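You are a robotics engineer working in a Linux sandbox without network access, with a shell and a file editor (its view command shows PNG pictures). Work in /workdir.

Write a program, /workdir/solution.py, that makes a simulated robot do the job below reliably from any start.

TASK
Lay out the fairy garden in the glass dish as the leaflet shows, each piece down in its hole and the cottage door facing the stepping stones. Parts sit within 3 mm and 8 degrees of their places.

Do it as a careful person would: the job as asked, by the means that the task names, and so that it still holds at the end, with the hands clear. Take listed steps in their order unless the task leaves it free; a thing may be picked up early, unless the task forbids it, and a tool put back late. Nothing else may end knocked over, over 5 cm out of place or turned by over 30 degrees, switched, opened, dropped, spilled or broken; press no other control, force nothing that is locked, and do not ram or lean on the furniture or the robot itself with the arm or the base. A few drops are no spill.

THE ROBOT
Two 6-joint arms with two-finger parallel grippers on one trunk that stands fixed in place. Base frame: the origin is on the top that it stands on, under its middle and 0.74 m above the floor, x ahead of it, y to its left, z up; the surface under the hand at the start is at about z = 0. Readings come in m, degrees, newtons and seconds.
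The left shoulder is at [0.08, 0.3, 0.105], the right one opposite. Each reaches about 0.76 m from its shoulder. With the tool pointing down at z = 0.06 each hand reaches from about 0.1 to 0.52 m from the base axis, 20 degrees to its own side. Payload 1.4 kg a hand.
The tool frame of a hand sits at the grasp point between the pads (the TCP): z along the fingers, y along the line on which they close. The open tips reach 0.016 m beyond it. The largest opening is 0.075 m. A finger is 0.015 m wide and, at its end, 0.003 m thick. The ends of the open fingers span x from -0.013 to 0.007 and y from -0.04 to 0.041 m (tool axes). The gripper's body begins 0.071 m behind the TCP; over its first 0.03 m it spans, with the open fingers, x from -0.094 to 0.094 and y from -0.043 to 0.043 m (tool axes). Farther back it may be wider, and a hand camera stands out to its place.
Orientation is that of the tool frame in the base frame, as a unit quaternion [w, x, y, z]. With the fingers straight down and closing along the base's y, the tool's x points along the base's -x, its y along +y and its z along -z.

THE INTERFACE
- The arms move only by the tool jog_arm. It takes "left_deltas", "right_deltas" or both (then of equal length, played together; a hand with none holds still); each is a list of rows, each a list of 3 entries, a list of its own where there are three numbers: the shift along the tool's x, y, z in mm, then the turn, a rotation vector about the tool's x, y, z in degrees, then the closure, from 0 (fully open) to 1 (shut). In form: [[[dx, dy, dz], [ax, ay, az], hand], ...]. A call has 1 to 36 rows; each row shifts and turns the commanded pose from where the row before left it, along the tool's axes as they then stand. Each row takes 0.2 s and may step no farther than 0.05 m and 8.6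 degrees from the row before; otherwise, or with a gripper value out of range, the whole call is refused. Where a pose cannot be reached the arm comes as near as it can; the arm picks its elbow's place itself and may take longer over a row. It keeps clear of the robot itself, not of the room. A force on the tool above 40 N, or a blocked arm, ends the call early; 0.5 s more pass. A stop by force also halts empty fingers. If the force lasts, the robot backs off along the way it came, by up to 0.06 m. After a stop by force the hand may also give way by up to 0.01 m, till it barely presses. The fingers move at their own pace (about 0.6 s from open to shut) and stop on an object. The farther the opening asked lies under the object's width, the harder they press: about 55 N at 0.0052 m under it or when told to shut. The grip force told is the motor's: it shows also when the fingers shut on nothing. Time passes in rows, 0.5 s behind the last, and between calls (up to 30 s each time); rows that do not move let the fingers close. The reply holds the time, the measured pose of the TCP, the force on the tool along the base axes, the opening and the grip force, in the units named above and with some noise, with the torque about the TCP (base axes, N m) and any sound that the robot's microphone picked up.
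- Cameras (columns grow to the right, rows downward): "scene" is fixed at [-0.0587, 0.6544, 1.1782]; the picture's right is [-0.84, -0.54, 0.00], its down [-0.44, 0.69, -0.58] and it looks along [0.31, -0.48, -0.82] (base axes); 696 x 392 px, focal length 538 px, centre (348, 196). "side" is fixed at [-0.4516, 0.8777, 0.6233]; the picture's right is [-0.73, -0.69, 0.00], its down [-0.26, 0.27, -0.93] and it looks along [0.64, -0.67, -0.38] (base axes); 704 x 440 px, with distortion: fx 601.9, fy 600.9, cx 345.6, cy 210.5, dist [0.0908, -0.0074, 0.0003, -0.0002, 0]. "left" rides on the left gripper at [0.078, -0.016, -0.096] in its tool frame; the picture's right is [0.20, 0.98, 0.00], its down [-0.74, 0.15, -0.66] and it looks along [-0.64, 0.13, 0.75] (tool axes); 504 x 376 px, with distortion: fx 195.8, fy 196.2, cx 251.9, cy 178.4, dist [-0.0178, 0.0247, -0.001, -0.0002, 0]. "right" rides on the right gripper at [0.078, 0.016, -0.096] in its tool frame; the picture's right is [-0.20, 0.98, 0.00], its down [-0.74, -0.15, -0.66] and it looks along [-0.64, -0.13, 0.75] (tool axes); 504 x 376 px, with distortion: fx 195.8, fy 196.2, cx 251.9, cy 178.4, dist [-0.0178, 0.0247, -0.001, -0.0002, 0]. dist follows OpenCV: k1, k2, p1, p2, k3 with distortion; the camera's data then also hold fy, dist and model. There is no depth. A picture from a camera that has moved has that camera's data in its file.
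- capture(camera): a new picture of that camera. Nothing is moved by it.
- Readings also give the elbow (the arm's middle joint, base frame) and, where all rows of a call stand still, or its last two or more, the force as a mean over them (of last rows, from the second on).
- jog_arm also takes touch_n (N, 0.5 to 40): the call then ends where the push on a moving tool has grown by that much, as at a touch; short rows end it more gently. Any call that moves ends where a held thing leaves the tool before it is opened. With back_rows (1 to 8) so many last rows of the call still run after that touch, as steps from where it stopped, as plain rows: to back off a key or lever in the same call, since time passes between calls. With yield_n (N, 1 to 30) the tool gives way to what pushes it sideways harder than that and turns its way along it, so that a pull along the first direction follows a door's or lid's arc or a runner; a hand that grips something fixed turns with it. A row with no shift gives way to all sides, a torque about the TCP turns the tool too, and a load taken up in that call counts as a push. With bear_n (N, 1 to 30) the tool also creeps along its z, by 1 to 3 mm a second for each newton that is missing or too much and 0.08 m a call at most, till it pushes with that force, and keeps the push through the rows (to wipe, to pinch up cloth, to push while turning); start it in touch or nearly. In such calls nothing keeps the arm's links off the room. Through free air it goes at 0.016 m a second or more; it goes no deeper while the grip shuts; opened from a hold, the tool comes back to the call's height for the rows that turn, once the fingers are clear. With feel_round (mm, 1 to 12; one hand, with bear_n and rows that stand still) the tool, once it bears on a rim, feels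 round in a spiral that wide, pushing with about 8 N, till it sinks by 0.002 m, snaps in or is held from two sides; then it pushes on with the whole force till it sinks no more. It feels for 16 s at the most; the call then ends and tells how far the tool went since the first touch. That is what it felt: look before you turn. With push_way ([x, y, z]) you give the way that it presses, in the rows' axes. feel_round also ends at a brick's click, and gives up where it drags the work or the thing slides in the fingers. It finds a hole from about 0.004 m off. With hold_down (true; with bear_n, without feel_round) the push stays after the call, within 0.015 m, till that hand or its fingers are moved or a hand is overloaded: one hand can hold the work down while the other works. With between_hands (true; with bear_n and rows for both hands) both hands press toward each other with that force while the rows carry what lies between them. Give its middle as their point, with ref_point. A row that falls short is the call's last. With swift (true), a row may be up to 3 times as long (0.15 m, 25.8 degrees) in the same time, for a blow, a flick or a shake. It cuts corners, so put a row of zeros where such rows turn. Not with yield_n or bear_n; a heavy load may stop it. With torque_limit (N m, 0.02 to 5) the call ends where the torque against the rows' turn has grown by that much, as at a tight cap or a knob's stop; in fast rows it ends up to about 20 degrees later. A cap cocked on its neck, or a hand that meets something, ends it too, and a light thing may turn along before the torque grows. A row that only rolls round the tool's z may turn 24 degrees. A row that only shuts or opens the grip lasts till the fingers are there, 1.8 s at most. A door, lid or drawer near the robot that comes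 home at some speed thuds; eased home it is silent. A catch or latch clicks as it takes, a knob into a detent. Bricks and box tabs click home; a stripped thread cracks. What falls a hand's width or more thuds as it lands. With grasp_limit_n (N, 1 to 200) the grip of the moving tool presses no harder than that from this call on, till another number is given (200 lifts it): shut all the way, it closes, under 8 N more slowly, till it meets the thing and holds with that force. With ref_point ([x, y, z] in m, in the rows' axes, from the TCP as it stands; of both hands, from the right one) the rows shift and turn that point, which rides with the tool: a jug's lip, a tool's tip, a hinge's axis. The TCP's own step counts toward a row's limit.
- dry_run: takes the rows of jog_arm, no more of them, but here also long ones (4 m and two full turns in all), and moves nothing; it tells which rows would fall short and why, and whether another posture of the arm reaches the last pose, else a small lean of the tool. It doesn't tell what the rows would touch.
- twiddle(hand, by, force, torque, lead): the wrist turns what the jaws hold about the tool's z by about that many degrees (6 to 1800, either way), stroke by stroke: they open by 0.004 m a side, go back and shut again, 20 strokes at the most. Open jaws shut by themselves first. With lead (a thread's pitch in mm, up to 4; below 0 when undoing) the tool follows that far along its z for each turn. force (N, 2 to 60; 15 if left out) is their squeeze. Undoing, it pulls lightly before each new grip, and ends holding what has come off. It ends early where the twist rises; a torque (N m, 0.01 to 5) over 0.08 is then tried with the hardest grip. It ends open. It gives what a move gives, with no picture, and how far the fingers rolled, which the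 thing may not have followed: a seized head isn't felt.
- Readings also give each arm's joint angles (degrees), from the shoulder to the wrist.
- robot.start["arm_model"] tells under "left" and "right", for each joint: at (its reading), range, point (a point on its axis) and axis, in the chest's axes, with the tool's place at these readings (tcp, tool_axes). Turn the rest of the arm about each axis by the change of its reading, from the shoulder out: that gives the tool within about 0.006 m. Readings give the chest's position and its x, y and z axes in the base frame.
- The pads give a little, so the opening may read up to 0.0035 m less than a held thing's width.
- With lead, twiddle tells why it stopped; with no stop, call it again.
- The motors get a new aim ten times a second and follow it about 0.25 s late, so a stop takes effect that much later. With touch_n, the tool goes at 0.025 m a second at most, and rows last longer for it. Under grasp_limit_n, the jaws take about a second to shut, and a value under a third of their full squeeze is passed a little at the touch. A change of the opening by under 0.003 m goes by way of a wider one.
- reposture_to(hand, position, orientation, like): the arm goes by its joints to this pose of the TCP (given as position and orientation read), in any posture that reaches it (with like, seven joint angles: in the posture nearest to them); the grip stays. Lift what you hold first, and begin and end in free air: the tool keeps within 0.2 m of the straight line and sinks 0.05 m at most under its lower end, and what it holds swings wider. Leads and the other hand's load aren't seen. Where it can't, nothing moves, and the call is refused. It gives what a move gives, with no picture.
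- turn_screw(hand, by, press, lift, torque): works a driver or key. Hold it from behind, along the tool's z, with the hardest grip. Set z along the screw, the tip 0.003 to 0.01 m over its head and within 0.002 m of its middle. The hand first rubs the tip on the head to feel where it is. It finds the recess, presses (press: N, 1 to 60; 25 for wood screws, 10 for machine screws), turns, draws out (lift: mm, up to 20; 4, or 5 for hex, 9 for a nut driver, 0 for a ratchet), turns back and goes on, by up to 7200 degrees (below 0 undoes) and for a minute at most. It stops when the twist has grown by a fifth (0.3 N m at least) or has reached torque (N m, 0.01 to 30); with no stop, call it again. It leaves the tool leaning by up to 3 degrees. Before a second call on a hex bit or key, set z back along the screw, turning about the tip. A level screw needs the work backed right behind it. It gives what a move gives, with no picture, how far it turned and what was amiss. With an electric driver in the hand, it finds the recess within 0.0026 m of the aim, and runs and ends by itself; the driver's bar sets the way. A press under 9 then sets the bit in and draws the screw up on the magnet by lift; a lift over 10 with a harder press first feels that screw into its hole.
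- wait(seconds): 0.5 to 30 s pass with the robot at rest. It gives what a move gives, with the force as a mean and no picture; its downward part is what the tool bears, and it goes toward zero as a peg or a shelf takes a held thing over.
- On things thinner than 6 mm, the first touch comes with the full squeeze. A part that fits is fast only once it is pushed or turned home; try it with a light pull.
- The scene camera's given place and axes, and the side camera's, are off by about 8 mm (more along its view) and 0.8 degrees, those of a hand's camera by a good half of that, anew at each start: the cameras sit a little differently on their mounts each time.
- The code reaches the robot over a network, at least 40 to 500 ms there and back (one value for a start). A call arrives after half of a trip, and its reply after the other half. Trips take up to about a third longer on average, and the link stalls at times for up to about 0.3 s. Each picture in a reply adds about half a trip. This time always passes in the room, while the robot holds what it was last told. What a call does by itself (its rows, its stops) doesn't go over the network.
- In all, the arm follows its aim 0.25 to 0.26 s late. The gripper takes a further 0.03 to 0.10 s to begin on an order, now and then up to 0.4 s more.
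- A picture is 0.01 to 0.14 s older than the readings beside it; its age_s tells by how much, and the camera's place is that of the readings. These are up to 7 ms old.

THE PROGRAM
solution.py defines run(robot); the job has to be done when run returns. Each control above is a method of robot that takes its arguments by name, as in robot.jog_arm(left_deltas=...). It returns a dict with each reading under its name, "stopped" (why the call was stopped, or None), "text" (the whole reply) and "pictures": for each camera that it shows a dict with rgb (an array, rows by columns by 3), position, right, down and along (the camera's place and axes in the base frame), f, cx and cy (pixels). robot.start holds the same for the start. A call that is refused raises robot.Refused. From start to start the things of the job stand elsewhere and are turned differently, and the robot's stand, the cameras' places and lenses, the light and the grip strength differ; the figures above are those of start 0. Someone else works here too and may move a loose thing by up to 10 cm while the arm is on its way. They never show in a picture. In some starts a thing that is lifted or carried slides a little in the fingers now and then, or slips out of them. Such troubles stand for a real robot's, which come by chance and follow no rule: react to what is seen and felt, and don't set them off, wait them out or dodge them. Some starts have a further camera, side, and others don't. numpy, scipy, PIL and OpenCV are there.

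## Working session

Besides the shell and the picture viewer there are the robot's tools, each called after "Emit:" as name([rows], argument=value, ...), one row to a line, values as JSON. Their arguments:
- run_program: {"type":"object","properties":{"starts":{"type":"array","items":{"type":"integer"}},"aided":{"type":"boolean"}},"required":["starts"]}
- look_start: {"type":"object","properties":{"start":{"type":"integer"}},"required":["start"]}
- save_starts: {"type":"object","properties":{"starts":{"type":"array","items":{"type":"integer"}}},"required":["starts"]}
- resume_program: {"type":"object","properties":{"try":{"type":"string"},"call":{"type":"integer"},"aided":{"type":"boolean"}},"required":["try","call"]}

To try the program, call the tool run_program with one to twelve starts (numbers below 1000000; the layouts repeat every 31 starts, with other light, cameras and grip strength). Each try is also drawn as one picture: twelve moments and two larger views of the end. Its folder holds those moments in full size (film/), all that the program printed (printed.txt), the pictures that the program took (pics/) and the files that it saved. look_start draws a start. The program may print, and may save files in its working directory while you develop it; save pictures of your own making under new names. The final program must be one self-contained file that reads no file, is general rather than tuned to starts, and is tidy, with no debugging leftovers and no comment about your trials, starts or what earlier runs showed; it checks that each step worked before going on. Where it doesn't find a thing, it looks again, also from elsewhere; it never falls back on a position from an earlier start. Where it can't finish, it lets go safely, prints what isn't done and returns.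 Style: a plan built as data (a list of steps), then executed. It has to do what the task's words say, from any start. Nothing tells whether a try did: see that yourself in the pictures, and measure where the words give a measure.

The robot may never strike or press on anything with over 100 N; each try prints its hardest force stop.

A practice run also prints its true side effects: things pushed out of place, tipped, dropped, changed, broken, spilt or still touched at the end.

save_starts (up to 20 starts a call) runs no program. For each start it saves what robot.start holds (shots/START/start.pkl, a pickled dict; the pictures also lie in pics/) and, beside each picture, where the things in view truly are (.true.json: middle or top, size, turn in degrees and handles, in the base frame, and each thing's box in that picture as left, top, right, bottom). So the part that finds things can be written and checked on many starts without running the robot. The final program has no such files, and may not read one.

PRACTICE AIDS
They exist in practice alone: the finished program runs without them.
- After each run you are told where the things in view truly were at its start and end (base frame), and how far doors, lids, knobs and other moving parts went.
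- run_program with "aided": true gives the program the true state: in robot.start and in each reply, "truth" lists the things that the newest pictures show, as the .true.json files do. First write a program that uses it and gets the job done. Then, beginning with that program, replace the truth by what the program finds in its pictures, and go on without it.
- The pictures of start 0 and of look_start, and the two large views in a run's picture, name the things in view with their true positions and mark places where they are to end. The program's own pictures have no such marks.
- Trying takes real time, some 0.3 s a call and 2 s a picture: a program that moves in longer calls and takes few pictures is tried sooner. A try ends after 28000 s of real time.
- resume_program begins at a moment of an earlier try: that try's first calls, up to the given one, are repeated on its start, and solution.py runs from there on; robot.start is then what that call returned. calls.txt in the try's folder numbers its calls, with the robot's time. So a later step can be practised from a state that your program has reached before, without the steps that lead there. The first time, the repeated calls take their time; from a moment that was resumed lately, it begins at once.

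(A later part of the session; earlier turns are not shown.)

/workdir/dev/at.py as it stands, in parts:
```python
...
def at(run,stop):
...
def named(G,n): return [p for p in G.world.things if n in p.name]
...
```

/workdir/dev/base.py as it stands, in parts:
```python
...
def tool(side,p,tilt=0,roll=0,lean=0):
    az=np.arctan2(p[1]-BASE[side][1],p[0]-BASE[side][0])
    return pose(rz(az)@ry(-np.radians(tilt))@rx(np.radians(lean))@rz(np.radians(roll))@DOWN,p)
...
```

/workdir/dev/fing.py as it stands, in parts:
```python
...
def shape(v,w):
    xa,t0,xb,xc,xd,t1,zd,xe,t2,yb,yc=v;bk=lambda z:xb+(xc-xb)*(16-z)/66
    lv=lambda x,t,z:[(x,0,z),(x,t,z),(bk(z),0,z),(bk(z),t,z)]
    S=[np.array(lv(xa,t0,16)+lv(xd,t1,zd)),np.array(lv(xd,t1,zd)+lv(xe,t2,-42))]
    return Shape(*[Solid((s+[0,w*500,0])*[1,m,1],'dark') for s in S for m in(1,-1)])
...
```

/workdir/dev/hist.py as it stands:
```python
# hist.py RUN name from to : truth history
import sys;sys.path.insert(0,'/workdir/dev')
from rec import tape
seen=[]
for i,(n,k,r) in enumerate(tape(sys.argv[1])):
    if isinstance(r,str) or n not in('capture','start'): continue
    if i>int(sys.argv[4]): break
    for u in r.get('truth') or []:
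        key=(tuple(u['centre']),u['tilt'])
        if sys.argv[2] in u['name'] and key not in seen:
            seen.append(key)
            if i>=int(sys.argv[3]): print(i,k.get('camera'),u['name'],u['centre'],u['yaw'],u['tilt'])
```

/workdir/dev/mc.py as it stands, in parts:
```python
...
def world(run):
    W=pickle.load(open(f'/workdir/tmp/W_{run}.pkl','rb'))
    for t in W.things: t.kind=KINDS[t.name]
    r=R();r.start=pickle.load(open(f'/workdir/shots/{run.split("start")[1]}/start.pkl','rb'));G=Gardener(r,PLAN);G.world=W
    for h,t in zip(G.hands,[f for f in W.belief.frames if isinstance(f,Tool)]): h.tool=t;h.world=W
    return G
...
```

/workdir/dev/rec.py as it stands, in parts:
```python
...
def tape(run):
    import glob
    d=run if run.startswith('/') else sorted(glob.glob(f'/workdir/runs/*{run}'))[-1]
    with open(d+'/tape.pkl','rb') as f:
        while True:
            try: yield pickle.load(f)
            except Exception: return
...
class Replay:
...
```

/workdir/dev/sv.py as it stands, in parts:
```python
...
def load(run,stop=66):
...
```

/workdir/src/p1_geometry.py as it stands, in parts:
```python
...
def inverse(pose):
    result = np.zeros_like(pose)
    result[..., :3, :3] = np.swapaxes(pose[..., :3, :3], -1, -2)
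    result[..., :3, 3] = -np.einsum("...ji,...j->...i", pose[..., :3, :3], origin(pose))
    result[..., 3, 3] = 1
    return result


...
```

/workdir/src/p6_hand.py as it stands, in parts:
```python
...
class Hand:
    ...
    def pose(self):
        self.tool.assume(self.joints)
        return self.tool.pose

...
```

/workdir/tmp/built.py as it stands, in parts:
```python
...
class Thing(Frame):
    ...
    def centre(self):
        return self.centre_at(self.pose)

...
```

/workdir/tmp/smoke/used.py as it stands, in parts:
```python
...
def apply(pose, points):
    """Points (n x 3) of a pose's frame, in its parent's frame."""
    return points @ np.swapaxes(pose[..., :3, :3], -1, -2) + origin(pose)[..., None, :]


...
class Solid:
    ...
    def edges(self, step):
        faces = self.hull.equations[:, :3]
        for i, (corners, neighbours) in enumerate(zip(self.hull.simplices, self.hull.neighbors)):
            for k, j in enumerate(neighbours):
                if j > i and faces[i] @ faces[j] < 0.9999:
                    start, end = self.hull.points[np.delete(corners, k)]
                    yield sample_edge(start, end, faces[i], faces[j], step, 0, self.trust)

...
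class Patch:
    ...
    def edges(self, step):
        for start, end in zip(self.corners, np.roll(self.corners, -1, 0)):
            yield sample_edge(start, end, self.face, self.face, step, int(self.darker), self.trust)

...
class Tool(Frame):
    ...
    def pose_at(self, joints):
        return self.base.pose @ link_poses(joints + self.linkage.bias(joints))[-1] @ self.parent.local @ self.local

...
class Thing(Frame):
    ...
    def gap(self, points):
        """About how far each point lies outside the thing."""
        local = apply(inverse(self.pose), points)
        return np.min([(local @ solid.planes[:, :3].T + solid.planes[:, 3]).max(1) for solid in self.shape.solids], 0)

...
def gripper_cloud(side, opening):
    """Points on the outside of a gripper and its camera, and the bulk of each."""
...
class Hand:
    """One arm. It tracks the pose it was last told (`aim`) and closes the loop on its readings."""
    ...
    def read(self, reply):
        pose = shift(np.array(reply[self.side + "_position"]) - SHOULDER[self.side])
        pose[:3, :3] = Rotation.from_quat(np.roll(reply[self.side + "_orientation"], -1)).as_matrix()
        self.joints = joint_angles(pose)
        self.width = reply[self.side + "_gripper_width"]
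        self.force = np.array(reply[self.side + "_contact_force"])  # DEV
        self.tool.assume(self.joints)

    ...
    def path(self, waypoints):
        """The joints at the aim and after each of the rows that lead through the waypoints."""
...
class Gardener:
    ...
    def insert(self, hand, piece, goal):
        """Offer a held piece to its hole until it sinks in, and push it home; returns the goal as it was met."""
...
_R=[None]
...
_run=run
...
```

```bash
cd /workdir && cat src/p5*.py
```

```text
# ----------------------------------------------------------------------------- the world

CELL = 4 * MM
TABLE = np.stack(np.meshgrid(np.arange(-0.08, 0.72, CELL), np.arange(-0.8, 1.02, CELL), [0], indexing="ij"), -1)[:, :, 0]
IN_REACH = (TABLE[..., X] > -0.03) & (length(abs(TABLE[..., :2]) - SHOULDER["left"][:2]) < 0.72)
# Scores of a fit: under MISSING a thing is not there, from FOUND on it is, and from SURE on beyond doubt.
MISSING, FOUND, SURE = 0.12, 0.25, 0.42
IN_SLOT = spread(0.5, 1.2, 0.8, 0.2)
Verdict = namedtuple("Verdict", "score evidence pose")


class Thing(Frame):
    """A thing on the table. It is `known` while its place is, and has a `seat` once it is set into its hole."""

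    def __init__(self, belief, name):
        super().__init__(belief, None, np.eye(4), np.zeros(6))
        self.name, self.kind, self.shape = name, KINDS[name], KINDS[name].shape
        self.known, self.ever_seen, self.seat = False, False, None
        self.false_leads, self.vain_searches = [], 0

    @property
    def centre(self):
        return self.centre_at(self.pose)

    def centre_at(self, pose):
        return apply(pose, self.shape.centre[None])[0]

    @property
    def tilt(self):
        return np.arccos(np.clip(self.pose[Z, Z], -1, 1))

    @property
    def held(self):
        return isinstance(self.parent, Tool)

    @property
    def home(self):
        """Whether it stands straight and all the way down in its seat."""
        if not (self.known and self.seat):
            return False
        miss = change(self.seat.local, self.local) / min(self.shape.rough, 1.5)
        return (length(miss[:2]) < 6 * DEG and (abs(miss[Z]) < 7 * DEG or not self.kind.yaws)
                and length(miss[3:5]) < 4 * MM and miss[5] < min(0.5 * self.seat.depth, 5 * MM))

    @property
    def freedom(self):
        """How far it may have shifted between two looks, in its parent's axes."""
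        spin, lean = bool(self.kind.yaws), 8 / self.shape.rough
        if self.held:
            return np.array([0.4 * lean * DEG, lean * DEG, 3 * DEG * spin, 3 * MM, 0.3 * MM, 4 * MM])
        if self.seat:
            return spread(lean, 3 * spin, 1.5, 3)
        if self.parent:
            return spread(0, 0, 3, 0)
        if self.tilt > 2 * DEG or self.pose[Z, 3] > 0.03:
            return spread(8, 8, 5, 1.5)
        return spread(0, spin * 0.2 / self.shape.radius, 5, 0)

    def gap(self, points):
        """About how far each point lies outside the thing."""
        local = apply(inverse(self.pose), points)
        return np.min([(local @ solid.planes[:, :3].T + solid.planes[:, 3]).max(1) for solid in self.shape.solids], 0)

    def slack(self, pose):
        """How far a resting pose that was guessed from a mosaic may be off."""
        across = 4 + 40 * self.shape.radius
        if pose[Z, 3] > 0.04:
            return spread(8, 10, across, 4)
        if pose[Z, Z] < 0.99:
            return spread(8, 10, across, 1)
        return spread(0.05, 7 if self.kind.yaws else 0, across, 0.1)

    def misses_at(self, pose):
        """How often it was sought in vain at that pose."""
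        return sum(length(self.centre_at(pose) - lead) < 0.015 for lead in self.false_leads)

    def call_in_question(self):
        self.known = False
        self.false_leads.append(self.centre)

    def put(self, pose, deviations, parent=None, seat=None):
        self.parent, self.local, self.seat = parent, pose, seat
        self.known = self.ever_seen = True
        if self.name in PLANTS:
            self.shape = plant_shape(self.name, seat.depth / MM if seat else 0)
        self.loosen(deviations, keep=0)


class World:
    """All that the robot knows of the table, and how it learns more from pictures."""

    def __init__(self, names):
        self.belief = Belief()
        self.dish, self.holder = Thing(self.belief, "dish"), Thing(self.belief, "holder")
        self.leaflets = [Thing(self.belief, "leaflet") for _ in range(2)]
        self.pieces = [Thing(self.belief, name) for name in sorted(names, key=list(KINDS).index)]
        self.things = [self.dish, self.holder, *self.leaflets, *self.pieces]
        self.clutter = np.zeros(TABLE.shape[:2], bool)
        self.table_end = 0.34  # how far to the left the table is known to go

    def others(self, thing):
        return [other for other in self.things if other.known and other is not thing]

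    def riders(self, piece):
        """The pieces that sit on a piece, from the bottom up."""
        return [rider for other in self.pieces if other.parent is piece for rider in (other, *self.riders(other))]

    def blockers(self, picture, thing, pose):
        """The things that may hide a thing at that pose."""
        sight = thing.centre_at(pose) - picture.eye
        hiding = []
        for other in self.others(thing):
            offset = other.centre - picture.eye
            aside = offset - sight * np.clip(offset @ sight / (sight @ sight), 0, 1)
            if length(aside) < other.shape.radius + thing.shape.radius:
                hiding.append((other.shape, other.pose))
        return hiding

    def support(self, points, thing):
        """Height of the surface on which a piece would stand at these points."""
        height = np.zeros(points.shape[:-1])
        for base in (self.holder, self.dish):
            if base.known and thing in self.pieces:
                size = base.shape.corners.max(0)
                height[(abs(apply(inverse(base.pose), points))[..., :2] < size[:2]).all(-1)] = size[Z]
        return height

    def observe(self, picture, thing, still=False, weight=1.0):
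        """Look for a thing about where it is believed to be, and learn from it if it shows.

        Unless it is taken to be `still`, a shifted pose competes with the believed one.
        Returns the score of the fit, or None if the thing is out of sight.
        """
        picture.refresh()
        if thing is self.dish:
            thing.shape = dish_shape(frozenset(piece.seat.name for piece in self.pieces if piece.seat))
        jacobian, doubt = self.belief.relation(thing, picture.camera)
        loose = jacobian[:, thing.slots] * thing.freedom
        wide = doubt + loose @ loose.T
        blockers = self.blockers(picture, thing, thing.pose)
        fit = picture.match(thing.shape, thing.pose, doubt, blockers)
        if fit is None or fit.shown < (0.06 if thing is self.dish else 0.25):
            return None
        if not still and fit.shown > 0.25:
            other = picture.match(thing.shape, thing.pose, wide, blockers)
            fit = other if other and other.evidence > 1.12 * fit.evidence else fit
        if fit.score >= FOUND:
            # A held piece always shows the same side, so the error of its apparent size does not average out.
            information, pull = (weight * part for part in tempered(fit, picture, thing.shape, 1.2 if thing.held else 0.25))
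            shifted = surprise(doubt, information, pull) > surprise(wide, information, pull) + 4
            if shifted and (weight < 1 or not still): log("    shifted", thing.name, surprise(doubt, information, pull) - surprise(wide, information, pull), weight, change(thing.pose, fit.pose) / spread(1, 1, 1, 1))  # DEV
            if shifted and not still:
                thing.loosen(thing.freedom)
            if not shifted or weight == 1:
                self.belief.correct(jacobian, information, pull)
                if thing.name == "cottage":
                    self.check_facing(picture, thing, blockers)
        return fit.score

    def feel(self, piece, base, excess):
        """Learn from a touch that a held piece is that much lower than believed over its base."""
        information = np.diag([0, 0, 0, 0, 0, (0.8 * MM) ** -2])
        self.belief.correct(self.belief.relation(piece, base)[0], information, -excess * information[5])

    def review(self, picture, centre, skip):
        """Take the pieces round a point as landmarks; those that are plainly gone are no longer known."""
        for piece in self.pieces:
            if piece.known and piece not in skip and length(piece.centre - centre) < 0.13:
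                score = self.observe(picture, piece, still=True, weight=0.3)
                if score is not None and score < MISSING and not piece.seat and self.share(picture, piece, piece.pose) > 0.9:
                    log("    gone", piece.name, score, versus(piece))  # DEV
                    piece.known = False

    @staticmethod
    def check_facing(picture, cottage, blockers):
        """Turn the cottage round in the belief, if a picture shows wall in place of its door or a door on its back."""
        door = subset(cottage.shape.spots, cottage.shape.spots.paint == PAINT_INDEX["blue"])
        for angle in (0, np.pi):
            pose = cottage.pose @ turn(Z, angle)
            points = apply(pose, door.point)
            head_on = unit(picture.eye - points[0]) @ pose[:3, :3] @ door.face[0]
            if head_on * picture.scale(points[0]) > 280 and picture.sees(points, blockers).mean() > 0.7:
                blue, cream = (picture.sample(picture.paint(paint), picture.project(points)).mean()
                               for paint in ("blue", "cream"))
                if blue > 25 if angle else blue < 5 and cream > 40:
                    log("    flipped", blue, cream)  # DEV
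                    cottage.local = cottage.local @ turn(Z, np.pi)
                return

    def share(self, picture, thing, pose):
        """How much of a thing at that pose is in a picture's sight."""
        points = apply(pose, thing.shape.spots.point[::3])
        return picture.sees(points, self.blockers(picture, thing, pose)).mean() if picture.sees(points).any() else 0.0

    def views(self, pictures, thing, pose):
        """The pictures that should show a thing at that pose, the best first."""
        rated = []
        for picture in pictures:
            size = picture.scale(origin(pose))
            share = self.share(picture, thing, pose) if size * thing.shape.radius > 5 and size > 280 else 0
            rated += [(size * share ** 2, picture)] * int(share > 0.35)
        return [picture for _, picture in sorted(rated, key=lambda pair: -pair[0])]

    @staticmethod
    def mosaic(pictures, paint, heights):
        """A map of the table: how much of a paint the pictures show at these heights."""
        points = (TABLE + np.multiply.outer(heights, UP)).astype(np.float32)
        total, weights = 0.0, 0.02
        for picture in pictures:
            pixels = picture.project(points)
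            weight = picture.sample(picture.clear, pixels) * np.minimum(picture.scale(points) / 600, 1) ** 3
            total = total + weight * picture.sample(picture.paint(paint), pixels) / 100
            weights = weights + weight
        return (total / weights).astype(np.float32)

    def guesses(self, pictures, thing, rest):
        """Where a mosaic suggests the thing, resting that way: a list of poses for each spot."""
        paint, height, size = thing.kind.mark
        rest = raised(rest, -apply(rest, thing.shape.corners)[:, Z].min())
        mark = apply(rest, UP[None] * height * MM)[0]
        floor = self.support(TABLE, thing)
        mosaic = self.mosaic(pictures, paint, floor + mark[Z])
        for other in self.others(thing):
            if other.name == "leaflet" or other.kind.mark[0] == paint:
                cv2.fillConvexPoly(mosaic, cv2.convexHull(cell_of(apply(other.pose, other.shape.corners))[:, ::-1].copy()), 0)
        if np.isscalar(size):
            inner, outer = (cv2.GaussianBlur(mosaic, (0, 0), k * size * MM / CELL) for k in (0.55, 1.3))
            merit, facing = inner - outer, 0 * mosaic
            yaws = np.arange(0, 360, 20) if rest[Z, Z] < 0.99 else np.arange(0, 360 / len(thing.kind.yaws), 18) if thing.kind.yaws else [0]
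        else:
            angles = np.arange(-90, 90, 5) if len(size) == 2 else np.arange(-20, 21, 4)
            merits = np.array([cv2.filter2D(mosaic, -1, stencil(size, angle), borderType=cv2.BORDER_CONSTANT) for angle in angles])
            merit, facing, yaws = merits.max(0), angles[merits.argmax(0)], [0, 180][:len(size)]
        merit = merit / (1 + 8 * self.astray(thing, TABLE))
        peaks = np.argwhere((merit == cv2.dilate(merit, np.ones((7, 7)))) & (merit > max(0.03, 0.3 * merit[IN_REACH].max())) & IN_REACH)
        peaks = sorted(map(tuple, peaks), key=lambda peak: -merit[peak])[:10 if paint == "light" else 5]
        return [shift(TABLE[peak] + floor[peak] * UP) @ turn(Z, (facing[peak] + np.array(yaws)) * DEG)
                @ shift(mark * (-1, -1, 0)) @ rest for peak in peaks]

    def weigh(self, pictures, thing, poses):
        """The best of the poses at one spot, and how well the pictures agree on it."""
        views = self.views(pictures, thing, poses[0])[:4]
        if not views:
            return Verdict(0.0, 0.0, poses[0])
        blockers = [self.blockers(view, thing, poses[0]) for view in views]
        doubts = [self.belief.relation(view.camera, self.dish if self.dish.known else None, origin(poses[0]))[1] for view in views]
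        slack = np.diag(thing.slack(poses[0]) ** 2)

        def promise(pose):
            return sum(max([merit for merit, _ in view.scan(thing.shape, pose, doubt + slack, hiding)], default=0)
                       for view, doubt, hiding in list(zip(views, doubts, blockers))[:2])

        results = []
        for pose in sorted(poses, key=promise)[-3:] if len(poses) > 3 else poses:
            scores, left = [], slack
            for view, doubt, hiding in zip(views, doubts, blockers):
                fit = view.match(thing.shape, pose, doubt + left, hiding)
                scores.append(fit[:2] if fit else (0.0, 0.0))
                if fit and fit.score > FOUND:
                    information, pull = tempered(fit, view, thing.shape)
                    gain = left @ np.linalg.inv(np.eye(6) + information @ (doubt + left))
                    pose, left = nudged(pose, gain @ pull), left - gain @ information @ left
            results.append(Verdict(*np.mean(sorted(scores)[-3:], 0) * (1 - 0.3 / len(views) ** 2), pose))
        return max(results, key=lambda verdict: verdict.evidence)

    def find(self, pictures, thing, least, fallen):
        """Search the pictures for a thing, wherever it may be."""
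        rests = [turn(X, x * DEG) @ turn(Y, y * DEG) for x, y in ((0, 0), *(thing.kind.tips if fallen else ()))]
        found = [self.weigh(pictures, thing, poses) for rest in rests for poses in self.guesses(pictures, thing, rest)]
        found = [verdict._replace(score=verdict.score - self.suspicion(thing, verdict.pose)) for verdict in found]
        found = [verdict for verdict in found if verdict.score >= least
                 and not self.taken(thing, verdict.pose) and self.steady(thing, verdict.pose)]
        log("find", thing.name, [(round(float(s), 2), round(float(e), 2), *(origin(p) * 1000).round().astype(int).tolist(), int(np.arccos(min(p[2, 2], 1)) / DEG)) for s, e, p in sorted(found, key=lambda r: -r[0])[:4]])  # DEV
        if not found:
            return

        # The spot is the likeliest one near where the thing was; a thing mostly stands upright.
        def likelihood(verdict):
            away = length(thing.centre_at(verdict.pose) - (thing if thing.ever_seen else self.dish).centre)
            return verdict.score - 0.2 * away - 0.05 * (verdict.pose[Z, Z] < 0.9)

        spot = thing.centre_at(max(found, key=likelihood).pose)
        there = [verdict for verdict in found if length(thing.centre_at(verdict.pose) - spot) < 0.03]
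        pose = max(there, key=lambda verdict: verdict.evidence * (1.15 if verdict.pose[Z, Z] > 0.999 else 1)).pose
        thing.put(pose, thing.slack(pose))
        self.study(pictures, thing)

    def astray(self, thing, points):
        """How much farther from the dish these points are than a piece of its kit is likely to lie."""
        return np.maximum(length(points - self.dish.centre) - 0.52, 0) * (thing in self.pieces)

    def suspicion(self, thing, pose):
        """What to take off the score of a find. Many pale things pass for a stone, above all for one on its side."""
        return (0.07 * thing.misses_at(pose) + 0.1 * (thing.name == "stone") * (1 + (pose[Z, Z] < 0.9))
                + self.astray(thing, origin(pose)))

    def taken(self, thing, pose):
        """Whether a piece at that pose would run into something else."""
        centre = thing.centre_at(pose)
        return thing in self.pieces and any(
            length(other.centre - centre) < 0.5 * (other.shape.radius + thing.shape.radius) if other in self.pieces
            else other.gap(centre[None])[0] < (5 * MM if other in self.leaflets else -6 * MM)
            for other in self.others(thing))

    def steady(self, thing, pose):
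        """Whether a thing could rest like that, by itself or leaning on another."""
        corners = apply(pose, thing.shape.corners)
        feet = corners[corners[:, Z] < corners[:, Z].min() + 5 * MM, :2].astype(np.float32)
        centre = thing.centre_at(pose)[:2]
        return (cv2.pointPolygonTest(cv2.convexHull(feet / MM), tuple(centre / MM), True) > -1.5
                or any(other.gap(corners).min() < 5 * MM for other in self.others(thing)))

    def study(self, pictures, thing):
        """Learn a thing's pose from pictures in which it stood still; returns the best score."""
        scores = [self.observe(picture, thing, still=True) for picture in self.views(pictures, thing, thing.pose)[:10]]
        return max(filter(None, scores), default=0)

    def find_fence(self, pictures, fence):
        """Look for a fence in the holder's slots."""
        for slot in HOLDER_SLOTS if self.holder.known else ():
            pose = self.holder.pose @ slot
            if not self.taken(fence, pose) and self.stands_at(pictures, fence, pose, 13 * MM):
                fence.put(slot, IN_SLOT, self.holder)
                self.study(pictures, fence)
                return

    def stands_at(self, pictures, thing, pose, tolerance):
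        verdict = self.weigh(pictures, thing, [pose])
        log("    stands", thing.name, verdict.score, (origin(verdict.pose) - origin(pose)) / MM)  # DEV
        return verdict.score >= FOUND and length(origin(verdict.pose) - origin(pose)) < tolerance

    def take_stock(self, pictures, least):
        """Find all that is not known: where it was, else standing, else fallen over."""
        for fallen in (False, True):
            for thing in self.things:
                if thing.known or fallen and not thing.kind.tips:
                    continue
                for picture in pictures:
                    picture.refresh()
                if thing.seat and self.stands_at(pictures, thing, thing.pose, 7 * MM):
                    thing.known = True
                    for picture in self.views(pictures, thing, thing.pose)[:3]:
                        self.observe(picture, thing)
                elif thing.name == "fence":
                    self.find_fence(pictures, thing)
                if not thing.known:
                    top_heavy = "toadstool" in thing.name
                    self.find(pictures, thing, least, fallen or top_heavy or thing.ever_seen)

    def map_clutter(self, pictures):
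        """Note the wooden things that are no part of this job."""
        wood = self.mosaic(pictures, "wood", np.full(TABLE.shape[:2], 22 * MM))
        for thing in self.others(None):
            outline = cv2.convexHull(cell_of(apply(thing.pose, thing.shape.corners))[:, ::-1].copy())
            cv2.fillConvexPoly(wood, outline, 0)
            cv2.polylines(wood, [outline], True, 0, 5)
        solid = cv2.morphologyEx((cv2.GaussianBlur(wood, (0, 0), 2) > 0.35).astype(np.uint8), cv2.MORPH_CLOSE, np.ones((9, 9)))
        self.clutter = cv2.morphologyEx(solid, cv2.MORPH_OPEN, np.ones((7, 7))) > 0


def cell_of(points, cell=CELL):
    return ((points[..., :2] - TABLE[0, 0, :2]) / cell).round().astype(np.int32)


@lru_cache(maxsize=None)
def stencil(size, angle):
    """A filter for a rectangle with these half sides, or for the foot of a sheet that wide."""
    reach = np.arange(-60, 61) * CELL
    x, y, _ = apply(turn(Z, -angle * DEG), grid(reach, reach, [0])).T.reshape(3, len(reach), -1) / MM
    if len(size) == 2:
        outside = np.maximum(abs(x) - size[0], abs(y) - size[1])
    else:
        outside = np.where(x < 60, np.maximum(-x, abs(y) - size[0]), np.inf)
    inner, border = outside < 0, (outside > 0) & (outside < 30)
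    return (inner / inner.sum() - border / border.sum()).astype(np.float32)


def tempered(fit, picture, shape, blur=0.25):
    """A fit's information, less what the model's faults take from it, and a blur (px) of the apparent size."""
    centre = apply(fit.pose, shape.centre[None])[0]
    sight, scale = centre - picture.eye, picture.scale(centre)
    size = shape.radius * scale / shape.rough
    noise = block_diag(np.eye(3) * (0.4 / size) ** 2,
                       np.eye(3) * (0.2 * shape.rough / scale) ** 2 + np.outer(sight, sight) * (blur / size) ** 2)
    shrink = np.linalg.inv(np.eye(6) + fit.information @ noise)
    return shrink @ fit.information, shrink @ fit.pull


def surprise(doubt, information, pull):
    """The negative log likelihood of a measurement under a prior, but for a constant."""
    widening = np.eye(6) + information @ doubt
    return 0.5 * (np.linalg.slogdet(widening)[1] - pull @ doubt @ np.linalg.solve(widening, pull))
```

```bash
cd /workdir && python dev/hist.py 033_start48 fence 0 600; python dev/hist.py 033_start48 holder 0 600; grep -n "HOLDER" src/p2b*.py; cat src/p2b*.py | sed -n 60,110p
```

```text
0 None picket fence [0.384, -0.206, 0.03] -7.0 0
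0 None picket fence [0.38, -0.241, 0.03] -7.0 0
539 left picket fence [0.241, 0.194, 0.1] 86.0 0
539 left picket fence [0.376, -0.227, 0.03] -7.0 0
541 left picket fence [0.242, 0.194, 0.077] 87.0 3
550 left picket fence [0.243, 0.196, 0.074] 87.0 3
559 left picket fence [0.244, 0.196, 0.059] 86.0 0
53 right ornament holder [0.391, -0.157, 0.01] -97.0 0
569 right ornament holder [0.387, -0.143, 0.01] -98.0 0
23:HOLDER_SLOTS = shift([(50 * MM, 0, 11 * MM), (85 * MM, 0, 11 * MM)]) @ turn(Z, 90 * DEG)
    pickets = [np.vstack([box(3.5, 2, 11, 32.7, x), [(x, 2, 37.2), (x, -2, 37.2)]]) for x in np.arange(-2, 3) * 11.25]
    rails = [Solid(box(26, 2, 0, 11), trust=0.7), Solid(box(25, 1.5, 22.5, 26.5), trust=0.5)]
    return Shape(*rails, *(Solid(picket, "pale") for picket in pickets))


@lru_cache
def plant_shape(name, sunk=0):
    """A plug with its leaves. One that is `sunk` into the soil shows the mouth of its hole round it."""
    radius, height, leaves, rough = PLANTS[name]
    plug = Solid(turned((radius, 0), (radius + 0.2, height)), "dark")
    mouth = [Patch(ring(radius + 1.2, sunk))] if sunk else []
    return Shape(plug, Solid(turned(*leaves), "green", trust=0), *mouth, rough=rough)


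def leaflet_shape():
    sheet = [(0, 210, 0), (0, -210, 0), (134, -210, 264), (134, 210, 264)]
    stand = Solid(sheet + [(193, 210, 0), (193, -210, 0)], trust=0)
    return Shape(stand, Patch(sheet, "paper", darker=False), step=12)


# A way to pinch a piece: the height on it, the turn of the jaws' line from its y, the width there,
# what this grip costs more than the best one, and how far the hand may be pitched about the jaws' line.
Grip = namedtuple("Grip", "height angle width cost pitches", defaults=(0, (-140, 140)))
TOADSTOOL_GRIPS = (Grip(34, 0, 24), Grip(18, 0, 10, 10, (-120, -85)))

# mark: the paint that gives a thing away, and the height and radius of that patch of paint.
# yaws: the turns about its upright that leave it the same; none for a round thing.
# tips: the ways it can have fallen over, as turns about x and y.
Kind = namedtuple("Kind", "shape mark yaws tips grips", defaults=((), ()))
ROLLED = ((0, 90),)
LEANING = ((0, 30), (0, 55), (0, 77))
KINDS = {
    "dish": Kind(dish_shape(), ("soil", SOIL, (131, 88)), (0,)),
    "holder": Kind(holder_shape(), ("wood", 18, (100, 38)), (0,)),
    "leaflet": Kind(leaflet_shape(), ("paper", 0, (210,)), (0,)),
    "pond": Kind(Shape(Solid(turned((21.9, 0), (22, 16.1))), Patch(ring(17.8, 16.1), "blue", darker=False)),
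                 ("blue", 16, 18), (), ROLLED, [Grip(14, 0, 44)]),
    "roof": Kind(roof_shape(), ("red", 20, 24), (0, 180), ((32, 0), (126, 0), (0, 90)),
                 [Grip(18, 90, 52), Grip(9, 0, 45, 15)]),
    "fern": Kind(plant_shape("fern"), ("green", 52, 17), (), ROLLED, [Grip(25, 0, 36)]),
    "moss": Kind(plant_shape("moss"), ("green", 28, 18), (), ROLLED, [Grip(19, 0, 36), Grip(23, 0, 36, 10)]),
    "red toadstool": Kind(toadstool_shape("red"), ("red", 37, 12), (), LEANING, TOADSTOOL_GRIPS),
    "yellow toadstool": Kind(toadstool_shape("yellow"), ("yellow", 37, 12), (), LEANING, TOADSTOOL_GRIPS),
    "cottage": Kind(cottage_shape(), ("cream", 38, 22), (0,), ((90, 0), (-90, 0), (0, 90), (0, -90)),
                    [Grip(30, 0, 36), Grip(30, 90, 44)]),
    "chimney": Kind(Shape(Solid(turned((7.1, 0), (7.1, 19.7)), "terracotta"), Patch(ring(3.4, 19.7, count=16))),
                    ("terracotta", 13, 8), (), ROLLED, [Grip(14, 0, 14)]),
    "stone": Kind(Shape(Solid(turned((11.9, 0), (11.95, 15)), "pale")), ("light", 15, 12), (), ROLLED,
                  [Grip(13.5, 0, 24)]),
    "fence": Kind(fence_shape(), ("light", 24, 20), (0, 180), ((90, 0),), [Grip(26, 90, 52), Grip(28, 0, 4, 10)]),
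}
```

```bash
cd /workdir && echo 59; python dev/hist.py 033_start59 "red toad" 1 470; dev/lg 033_start59 340 355 'regained|hover' 170; dev/lg 033_start59 415 430 'regained|hover' 170;  dev/lg 033_start59 443 480 'regained' 170; echo 67;  python dev/hist.py 033_start67 "red toad" 1 400; grep ROUTE runs/033_start67/out.txt | cut -c1-120 | head -12;  grep ROUTE runs/033_start59/out.txt | cut -c1-120 | head -12
```

```text
59
233 right red toadstool [0.28, -0.241, 0.01] -62.0 77
392 right red toadstool [0.305, 0.134, 0.113] 46.0 1
395 right red toadstool [0.305, 0.134, 0.08] 47.0 1
404 right red toadstool [0.305, 0.132, 0.074] 47.0 0
411 right red toadstool [0.303, 0.135, 0.077] 48.0 1
419 right red toadstool [0.304, 0.133, 0.059] 48.0 0
427 right red toadstool [0.266, -0.409, 0.01] 174.0 77
343 landed 0 14.6 of 14.0 [0.1 0 0.1 -0.2 0.6 0.6] [1.7 3.8 10.5] | err [-0.9 -0.2 -0.8] tilt 0/3 foot 035
347 verify 0.68 True [0.1 0.3 0.1 0.4 0.2 0.4] | err [0.1 -0.2 0.3] tilt 0/0 foot 036
350 verify 0.74 True [0.1 0.1 0.1 0.7 0 1.0] | err [-0.1 -0.4 0.8] tilt 0/0 foot 036
350 ROUTE red toadstool right cost 7.4 tilt 20 width 24 left toadstool [31.4 20.1 107.8 68.1 13.3 -30.4]
353 sight red toadstool 01 [0 0 0 0 0 0] | err [9.5 11.2 12.7] tilt 0/77 foot -0.012
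Setback: the red toadstool is not where it was.
Looking for the red toadstool.
415 landed 2 9.7 of 14.0 [-0.2 0 -0.3 1.6 0.6 -4.3] [-0.1 1.0 0.9] | err [-1.5 -1.5 1.1] tilt 0/1 foot 039
419 verify 0.63 True [-0.1 -0.1 -0.1 -0.1 0 0.1] | err [0.2 -0.6 -0.1] tilt 0/0 foot 036
422 verify 0.67 True [0 0.1 -0.1 0 0.1 0.7] | err [0.2 -0.8 0.5] tilt 0/0 foot 036
422 ROUTE red toadstool right cost 2.3 tilt 10 width 24 front toadstool [1.6 5.3 122.1 58.3 11.1 -48.9]
425 sight red toadstool 0.58 [0 0 0 0 -0.1 -0.0] | err [-1.9 1.9 -0.3] tilt 0/0 foot 0
427 sight red toadstool 01 [0 0 0 0 0 0] | err [14.1 52.9 12.7] tilt 0/77 foot -0.012
Setback: the red toadstool is not where it was.
Looking for the red toadstool.
443 find red toadstool [(0.6, 2.86, 271, -386, 5, 78), (0.57, 2.68, 272, -387, 4, 73)]
443 searched red toadstool True | err [-1.1 1.7 0.3] tilt 79/77 foot -0.012
446 DRY 19 right hand would fall short: row 15 (row 15: the arm would meet the robot's body; short by 015 m and 0 degrees; no clear posture reaches the last pose from 
448 DRY 19 right hand would fall short: row 15 (row 15: the arm would meet the robot's body; short by 015 m and 0 degrees; no clear posture reaches the last pose from 
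452 DRY 19 right hand would fall short: row 15 (row 15: the arm would meet the robot's body; short by 015 m and 0 degrees; no clear posture reaches the last pose from 
455 ROUTE red toadstool right cost 21.0 tilt 12 width 24 None [-17.6 -16.6 145.5 38.3 4.3 -94.3]
458 sight red toadstool 0.62 [0 -0.5 0.1 0.1 0.2 0.1] | err [-1.0 1.8 0.4] tilt 79/77 foot -0.012
459 hover 0 [-1.3 0.1 -2.5] [-0.2 0.3 0.1]
460 sight red toadstool 0.74 [-1.3 1.3 -0.7 0.2 -0.4 -1.0] | err [-0.9 1.6 0] tilt 77/77 foot -0.012
462 hover 1 [0.9 -0.7 -0.3] [0 0.1 -0.1]
465 down 0 [0 0.1 0.1 1.5 -0.3 -4.2] | err [-0.9 1.6 0] tilt 77/77 foot -0.012
Setback: the right hand does not get down to the red toadstool.
466 DRY 25 right hand would fall short: row 21 (row 21: the arm would meet the robot's body; short by 012 m and 0 degrees; no clear posture reaches the last pose from 
468 DRY 25 right hand would fall short: row 21 (row 21: the arm would meet the robot's body; short by 012 m and 0 degrees; no clear posture reaches the last pose from 
470 DRY 25 right hand would fall short: row 21 (row 21: the arm would meet the robot's body; short by 012 m and 0 degrees; no clear posture reaches the last pose from 
472 ROUTE red toadstool right cost 31.3 tilt 33 width 24 None [3.1 8.8 135.6 46.7 34.4 -67.4]
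476 sight red toadstool 0.64 [-0.1 0.2 -0.1 0.1 0 -0.1] | err [-0.9 1.6 -0.1] tilt 77/77 foot -0.012
477 hover 0 [-0.8 -0.4 -0.9] [0 0 -0.1]
478 sight red toadstool 0.72 [-0.8 0.7 -0.2 0 -0.4 -0.5] | err [-0.9 1.3 -0.2] tilt 76/77 foot -0.012
479 hover 0 [0.8 0.2 0.2] [0.2 0 -0.1]
67
372 left red toadstool [0.228, -0.155, 0.01] -94.0 77
66 ROUTE pond left cost 2.5 tilt 0 width 44 pond [  -8.5   23.5  101.0   59.8   -0.1 -105.7]
93 ROUTE stone left cost 3.9 tilt 15 width 24 door stone [ 34.1  -6.9 141.1  64.4   4.4 -17.8]
125 ROUTE stone left cost 0.3 tilt 0 width 24 gate stone [ 37.7   9.7 119.2  55.6  -0.9 -26.2]
160 ROUTE cottage left cost 4.9 tilt 15 width 36 cottage [-79.6  -0.1 129.4  67.4  -7.3  31.4]
206 ROUTE roof left cost 3.8 tilt 10 width 52 cottage top [-90.2  35.8  78.1  62.8  -7.4 -47.6]
268 ROUTE chimney right cost 34.8 tilt 25 width 14 roof peg [-23.5  -7.1 145.6  60.5  15.3 -33.4]
298 ROUTE chimney right cost 46.8 tilt 35 width 14 roof peg [-11.9   2.2 145.2  61.2  19.9 -30.3]
337 ROUTE yellow toadstool left cost 1.7 tilt 0 width 24 right toadstool [-41.4  40.7  68.5  74.7  -0.1  98.7]
369 ROUTE red toadstool left cost 1.9 tilt 5 width 24 left toadstool [-66.0  37.0  74.9  70.4   5.4 -99.0]
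416 ROUTE red toadstool right cost 33.4 tilt 33 width 24 None [  33.1   10.7  118.8   71.3  -24.0 -115.8]
440 ROUTE red toadstool left cost 3.0 tilt 10 width 24 left toadstool [ -59.0   44.6   63.6   71.3    9.8 -110.6]
471 ROUTE red toadstool right cost 1.5 tilt 10 width 24 front toadstool [ 18.4  -9.5 134.9  61.3  -4.6  26.1]
66 ROUTE pond left cost 0.6 tilt 0 width 44 pond [ 30.8  43.0  68.8  66.9  -1.2 -96.0]
93 ROUTE stone left cost 0.9 tilt 0 width 24 door stone [-4.0 28.7 92.4 58.1 -1.1  2.6]
120 ROUTE stone left cost 1.0 tilt 0 width 24 gate stone [ 14.2   8.4 120.0  50.9  -1.1 -67.8]
147 ROUTE cottage left cost 1.0 tilt 0 width 36 cottage [-25.0  39.7  70.8  68.4  -0.7 -93.5]
200 ROUTE roof right cost 15.8 tilt 15 width 52 None [ 23.8  -1.3 135.4  59.9   0.0  11.4]
233 ROUTE roof left cost 1.6 tilt 5 width 52 cottage top [-63.6  52.4  50.0  71.5  -2.2 -16.8]
273 ROUTE chimney left cost 2.9 tilt 5 width 14 roof peg [-84.1  36.8  79.4  64.6   3.9 -60.7]
320 ROUTE yellow toadstool right cost 4.4 tilt 15 width 24 right toadstool [12.0 31.0 84.2 48.1  2.7 -0.6]
350 ROUTE red toadstool right cost 7.4 tilt 20 width 24 left toadstool [ 31.4  20.1 107.8  68.1  13.3 -30.4]
373 ROUTE red toadstool right cost 18.2 tilt 44 width 24 left toadstool [  1.3 -35.8 159.5  18.3 -23.8 -30.8]
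422 ROUTE red toadstool right cost 2.3 tilt 10 width 24 front toadstool [  1.6   5.3 122.1  58.3  11.1 -48.9]
455 ROUTE red toadstool right cost 21.0 tilt 12 width 24 None [-17.6 -16.6 145.5  38.3   4.3 -94.3]
```

```bash
cd /workdir && dev/lg 033_start59 196 236 'regained' 170; python dev/hist.py 033_start59 "roof" 1 240; cat dev/rec.py | head -50; cat dev/ck.py | head -40
```

```text
200 ROUTE roof right cost 15.8 tilt 15 width 52 None [23.8 -1.3 135.4 59.9 0 11.4]
205 sight roof 0.69 [0 0 0 0 -0.1 -0.0] | err [-1.4 2.1 -0.5] tilt 0/0 foot 0
208 hover 0 [0 -0.3 -0.0] [-0.1 0.1 0.3]
209 sight roof 0.62 [0 0 0 0 -0.1 0] | err [-1.3 2.1 -0.5] tilt 0/0 foot 0
212 hover 0 [-0.9 -0.4 -0.3] [0 -0.3 0.2]
214 down 0 [0 -0.2 0.2 -1.0 -0.2 -0.1] | err [-1.3 2.1 -0.5] tilt 0/0 foot 0
216 held 51.00 [0 -0.2 0 0.8 0 0.3] | err [-1.3 2.1 -0.5] tilt 0/0 foot 0
221 watch [69.4 nan] [0 -1.5 -0.1 0.8 -0.7 -0.3] | err [-2.2 1.2 -4.2] tilt 2/1 foot 032
224 hover 1 [0.9 0.6 0.4] [0.3 -0.1 -0.3]
225 watch [66.5 nan] [0.1 -0.2 0.2 0.1 0 -0.5] | err [-1.6 -0.1 -3.9] tilt 1/1 foot 004
227 hover 1 [-0.8 -0.4 -0.2] [0 0.2 -0.1]
229 landed 0 -0.8 of 0 [-0.7 0 0.1 -0.4 -1.8 -0.9] [0.3 -0.2 8.0] | err [-3.6 2.5 0.4] tilt 1/2 foot -0.001
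233 verify 0.63 False | err [-2.6 1.1 -0.5] tilt 0/0 foot 0
233 ROUTE roof left cost 1.6 tilt 5 width 52 cottage top [-63.6 52.4 50.0 71.5 -2.2 -16.8]
221 right cottage roof [0.264, -0.116, 0.053] 45.0 1
225 right cottage roof [0.263, -0.112, 0.026] 45.0 1
233 right cottage roof [0.263, -0.11, 0.021] 45.0 0
import pickle,sys,time
class Rec:
    def __init__(s,robot):
        s._r=robot;s.start=robot.start;s.Refused=robot.Refused;s._f=open('tape.pkl','wb');s.n=0
        pickle.dump(('start',{},dict(robot.start)),s._f)
    def __getattr__(s,name):
        def call(**kw):
            s.n+=1
            if s.n>1250: raise RuntimeError('cap')
            try: r=getattr(s._r,name)(**kw)
            except s.Refused as e:
                pickle.dump((name,kw,'refused '+str(e)),s._f);s._f.flush();raise
            pickle.dump((name,kw,dict(r)),s._f);s._f.flush();s.last=r
            if r.get('truth'): s.truth=r['truth']
            return r
        return call
def tape(run):
    import glob
    d=run if run.startswith('/') else sorted(glob.glob(f'/workdir/runs/*{run}'))[-1]
    with open(d+'/tape.pkl','rb') as f:
        while True:
            try: yield pickle.load(f)
            except Exception: return
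class End(BaseException): pass
class Replay:
    class Refused(Exception): pass
    def __init__(s,run,stop=None): s._t=tape(run);s.start=next(s._t)[2];s.n=0;s.stop=stop;s.truth=s.start.get('truth')
    def __getattr__(s,name):
        def call(**kw):
            s.n+=1
            if s.stop and s.n>s.stop: raise End('stop')
            try: n,k,r=next(s._t)
            except StopIteration: raise End('tape over')
            if n!=name: raise End(f'diverged at {s.n}: {name} vs {n}')
            if isinstance(r,str): raise s.Refused(r)
            if r.get('truth'): s.truth=r['truth']
            s.last=r
            return r
        return call
import sys,types,pickle,os,io,contextlib;sys.path.insert(0,'/workdir/dev')
from rec import *
def checkpoint(run,call):
    """namespace, gardener and locals of the innermost gardener method at that call"""
    m=types.ModuleType('used');sys.modules['used']=m
    exec(compile(open(f'/workdir/runs/{run}/used.py').read(),'used','exec'),m.__dict__)
    f=f'/workdir/tmp/ck_{run}_{call}.pkl'
    if not os.path.exists(f):
        R=Replay(run,call);m._R[0]=R
        try:
            with contextlib.redirect_stdout(io.StringIO()): m._run(R)
        except End as e:
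            assert str(e)=='stop',e
            tb=e.__traceback__;L={}
            while tb:
                if type(tb.tb_frame.f_locals.get('self')).__name__=='Gardener': L.update({k:v for k,v in tb.tb_frame.f_locals.items() if k in('self','hand','piece','goal','route')})
                tb=tb.tb_next
        g=L['self'];g.robot=None
        for h in g.hands: h.robot=None
        pickle.dump(L,open(f,'wb'))
    return m,pickle.load(open(f,'rb'))
def live(m,L,robot):
    R=Rec(robot);m._R[0]=R;L['self'].robot=R
    for h in L['self'].hands: h.robot=R
    sys.stdout=open('out.txt','w',buffering=1)
    return R
if __name__=='__main__':
    for c in sys.argv[2:]: checkpoint(sys.argv[1],int(c))
```

```bash
cd /workdir && cat > dev/nm.py <<'E'
# near misses: nm.py RUN from to [limit mm]
import sys,types,io,contextlib;sys.path.insert(0,'/workdir/dev')
from rec import *
import numpy as np
run,a,b=sys.argv[1],int(sys.argv[2]),int(sys.argv[3]);lim=float(sys.argv[4]) if len(sys.argv)>4 else 8
m=sys.modules['used']=types.ModuleType('used');exec(compile(open(f'/workdir/runs/{run}/used.py').read(),'used','exec'),m.__dict__)
R=Replay(run,b);m._R[0]=R;dr=m.Hand.drive;so=sys.stdout
def f(s,*w):
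    if R.n>=a:
        P=s.path(w);J=np.vstack([np.linspace(x,y,6) for x,y in zip(P[:-1],P[1:])]);T=s.tool.pose_at(J)
        pts=m.gripper_cloud(s.side,round(max(s.opening,s.width)*1000))[0];n=len(pts)
        if s.load: pts=np.vstack([pts,m.apply(s.load.local,s.load.shape.edges.point[::4])])
        C=m.apply(T,pts);o=[]
        for p in s.world.pieces:
            if p.ever_seen and not p.held:
                g=p.gap(C.reshape(-1,3)).reshape(C.shape[:2])*1000;k,i=np.unravel_index(g.argmin(),g.shape)
                if g.min()<lim: o.append(f"{p.name} {(p.centre*1000).round()} gap {g.min():.0f} at {k}/{len(J)} {'load' if i>=n else (pts[i]*1000).round()}")
        if o: print(R.n+1,s.side[0],sys._getframe(1).f_code.co_name,*o,file=so)
    return dr(s,*w)
m.Hand.drive=f
try:
    with contextlib.redirect_stdout(io.StringIO()): m._run(R)
except End as e: print(e)
E
(python dev/nm.py 033_start59 140 430 14 | grep "red toad" | cut -c1-200 > tmp/f0.txt & python dev/nm.py 033_start67 200 372 14 | grep "red toad" | cut -c1-200 > tmp/f1.txt; wait); cat tmp/f0.txt; echo; cat tmp/f1.txt
```

```text
228 r rise red toadstool [ 290.0 -229.0   23.0] gap 13 at 11/12 [-94.0 -52.0 -68.0]
229 r rise red toadstool [ 290.0 -229.0   23.0] gap 10 at 5/6 [-94.0 -52.0 -68.0]
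230 r relax red toadstool [ 290.0 -229.0   23.0] gap 10 at 0/6 [-94.0 -52.0 -68.0]
379 r swoop red toadstool [ 278.0 -238.0   10.0] gap 10 at 29/30 [  7.0 -20.0  16.0]
383 r swoop red toadstool [ 278.0 -238.0   11.0] gap 7 at 29/30 [  7.0 -20.0  16.0]
384 r rise red toadstool [ 278.0 -238.0   11.0] gap 7 at 0/6 [  7.0 -20.0  16.0]
385 r rise red toadstool [ 278.0 -238.0   11.0] gap 8 at 0/6 [  6.0 -21.0   8.0]
386 r relax red toadstool [ 278.0 -238.0   11.0] gap 8 at 5/6 [  6.0 -21.0   8.0]
387 r jaws red toadstool [ 278.0 -238.0   11.0] gap 8 at 0/6 [  6.0 -21.0   8.0]
417 r jaws roof [338.0  87.0  97.0] gap 12 at 0/6 [ 6.0 27.0  4.0] red toadstool [300.0 134.0  64.0] gap 9 at 0/6 [  6.0 -23.0   8.0] stone [288.0  82.0  51.0] gap 13 at 0/6 [-6.0 27.0  4.0] stone [24
418 r rise roof [338.0  87.0  97.0] gap 7 at 13/36 [ 7.0 22.0 16.0] red toadstool [301.0 135.0  59.0] gap 8 at 9/36 [ -1.0 -22.0  16.0] stone [288.0  82.0  51.0] gap 13 at 0/36 [-6.0 27.0  4.0] stone 
426 r swoop red toadstool [ 280.0 -356.0   23.0] gap 11 at 29/30 [-8.0 20.0 16.0]
429 r travel red toadstool [ 280.0 -356.0   23.0] gap 11 at 0/84 [-8.0 20.0 16.0]
```

```bash
cd /workdir && cat > tmp/e.py <<'E'
import sys;sys.path.insert(0,'dev')
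from at import *
for i,(n,k,r) in enumerate(tape('033_start59')):
    if 200<=i<=236:
        if n=='capture': print(i,[(u['centre'],u['tilt']) for u in r['truth'] if 'red' in u['name']])
        elif n=='jog_arm' and i>215: print(i,r['right_position'],r['right_joint angles'],r['right_gripper_width'],r['right_contact_force'])
    if i>236: break
G=at('033_start59',230);h=G.hands[1];print(h.pose.round(2).tolist());p=named(G,'red')
for q in p: print(apply(inverse(h.pose),q.centre[None]+(0,0,.02))*1000)
E
python tmp/e.py
```

```text
205 [([0.282, -0.358, 0.023], 0), ([0.291, -0.231, 0.023], 0)]
209 [([0.282, -0.358, 0.023], 0), ([0.291, -0.231, 0.023], 0)]
216 [0.1786, -0.2386, 0.0187] [23.6, -0.8, 0.0, 135.0, 59.9, 89.9, 11.2] 0.051 [-0.1, 0.9, 0.3]
217 [0.178, -0.2396, 0.0481] [23.4, -3.7, 0.0, 130.5, 67.9, 89.9, 11.0] 0.051 [-0.2, -0.1, -1.4]
220 [0.2675, -0.1172, 0.0489] [26.2, 8.3, 0.0, 116.2, 58.7, 79.0, 70.4] 0.051 [0.3, -0.8, 3.0]
221 [([0.282, -0.358, 0.023], 0), ([0.291, -0.231, 0.023], 0)]
223 [0.2643, -0.116, 0.0202] [25.9, 11.8, 0.0, 119.7, 53.0, 77.5, 70.1] 0.051 [-4.1, -1.1, 0.8]
224 [0.2662, -0.1147, 0.0212] [25.9, 12.3, 0.0, 119.0, 53.3, 77.4, 69.9] 0.051 [-1.0, -0.5, 0.0]
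225 [([0.282, -0.358, 0.023], 0), ([0.291, -0.231, 0.023], 0)]
226 [0.2677, -0.1135, 0.0197] [25.8, 12.2, 0.0, 119.5, 52.2, 76.9, 70.0] 0.051 [1.4, 1.0, 1.0]
227 [0.2678, -0.1139, 0.0193] [25.7, 12.6, 0.0, 119.2, 52.5, 77.0, 69.7] 0.051 [-0.4, -0.9, 0.4]
228 [0.2681, -0.1133, 0.0158] [25.7, 12.9, 0.0, 119.7, 51.6, 76.9, 69.8] 0.051 [0.4, -0.8, 5.8]
229 [0.2673, -0.1128, 0.0158] [25.5, 12.9, 0.0, 120.0, 51.3, 76.3, 69.6] 0.051 [0.3, -0.2, 8.0]
230 [0.2673, -0.1135, 0.0164] [25.4, 12.8, 0.0, 119.9, 51.5, 76.2, 69.6] 0.051 [2.1, 0.8, 3.5]
231 [0.2665, -0.1136, 0.0157] [25.4, 12.8, 0.0, 120.1, 51.5, 76.2, 69.6] 0.075 [0.7, 0.0, 1.6]
232 [0.2659, -0.1144, 0.0523] [25.3, 9.8, 0.0, 114.8, 60.4, 76.2, 69.5] 0.075 [0.2, 0.8, -1.8]
233 [([0.282, -0.358, 0.023], 0), ([0.28, -0.241, 0.01], 77)]
235 [0.2612, -0.3924, 0.2362] [-25.0, -13.4, 0.0, 89.9, 84.1, 89.7, 0.3] 0.075 [-0.8, 1.3, -1.0]
[[-0.68, 0.71, -0.21, 0.26], [0.67, 0.71, 0.22, -0.11], [0.3, 0.01, -0.95, 0.03], [0.0, 0.0, 0.0, 1.0]]
[[-92.5 -64.1 -45.0]]
[[-170.8 -160.0  -70.8]]
```

```bash
cd /workdir && sed -n 226,232p runs/033_start59/calls.txt; cat > dev/rp.py <<'E'
import sys;sys.path.insert(0,'/workdir/dev')
from rec import tape
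def run(robot):
    import cv2
    for i,(n,k,r) in enumerate(tape('033_start59')):
        if i>232: break
        if i>225 and n=='jog_arm':
            rows=k['right_deltas']
            for part in ([rows] if i not in(231,) else [[[[0,0,0],[0,0,0],c]] for c in (.24,.16,.08,0)]):
                q=robot.jog_arm(right_deltas=part);t=robot.capture(camera='right')['truth']
                print(i,q['right_position'],q['right_gripper_width'],[(u['centre'],u['tilt']) for u in t if 'red' in u['name']])
            if i in(230,231): robot.capture(camera='scene')
E
cp dev/rp.py solution.py; grep -n "^FINGER" -A12 src/p2*.py | head -30
```

```text
226 319.7 s jog_arm
227 321.4 s jog_arm
228 322.6 s jog_arm
229 323.5 s jog_arm
230 324.5 s jog_arm
231 325.7 s jog_arm
232 327.6 s jog_arm
src/p2_shapes.py:149:FINGER = np.array([(16, 5.5, -7.5, -0.2, 2.7), (-10.5, 5.4, -31.1, 1.2, 7.5),
src/p2_shapes.py-150-                   (-42, 5.5, -59.1, 2.8, 20.5), (-66, 5.5, -80, 4, 25)])
src/p2_shapes.py-151-
src/p2_shapes.py-152-
src/p2_shapes.py-153-@lru_cache
src/p2_shapes.py-154-def fingers_shape(opening):
src/p2_shapes.py-155-    """The gripper as its own camera sees it."""
src/p2_shapes.py-156-    parts = [Solid(box(45, 50, -120, -64, x=-40), trust=0)]
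src/p2_shapes.py-157-    for side in (1, -1):
src/p2_shapes.py-158-        cuts = np.array([[(x, side * (y + opening / 2), z) for x in (front, back) for y in (inner, outer)]
src/p2_shapes.py-159-                         for z, front, back, inner, outer in FINGER])
src/p2_shapes.py-160-        parts += [Solid(np.vstack(pair), "dark", trust=0) for pair in itertools.pairwise(cuts)]
src/p2_shapes.py-161-        parts.append(Stroke([cuts[2, 2], cuts[0, 2], cuts[0, 0], *cuts[:3, 1]], (1, 0, 0)))
```

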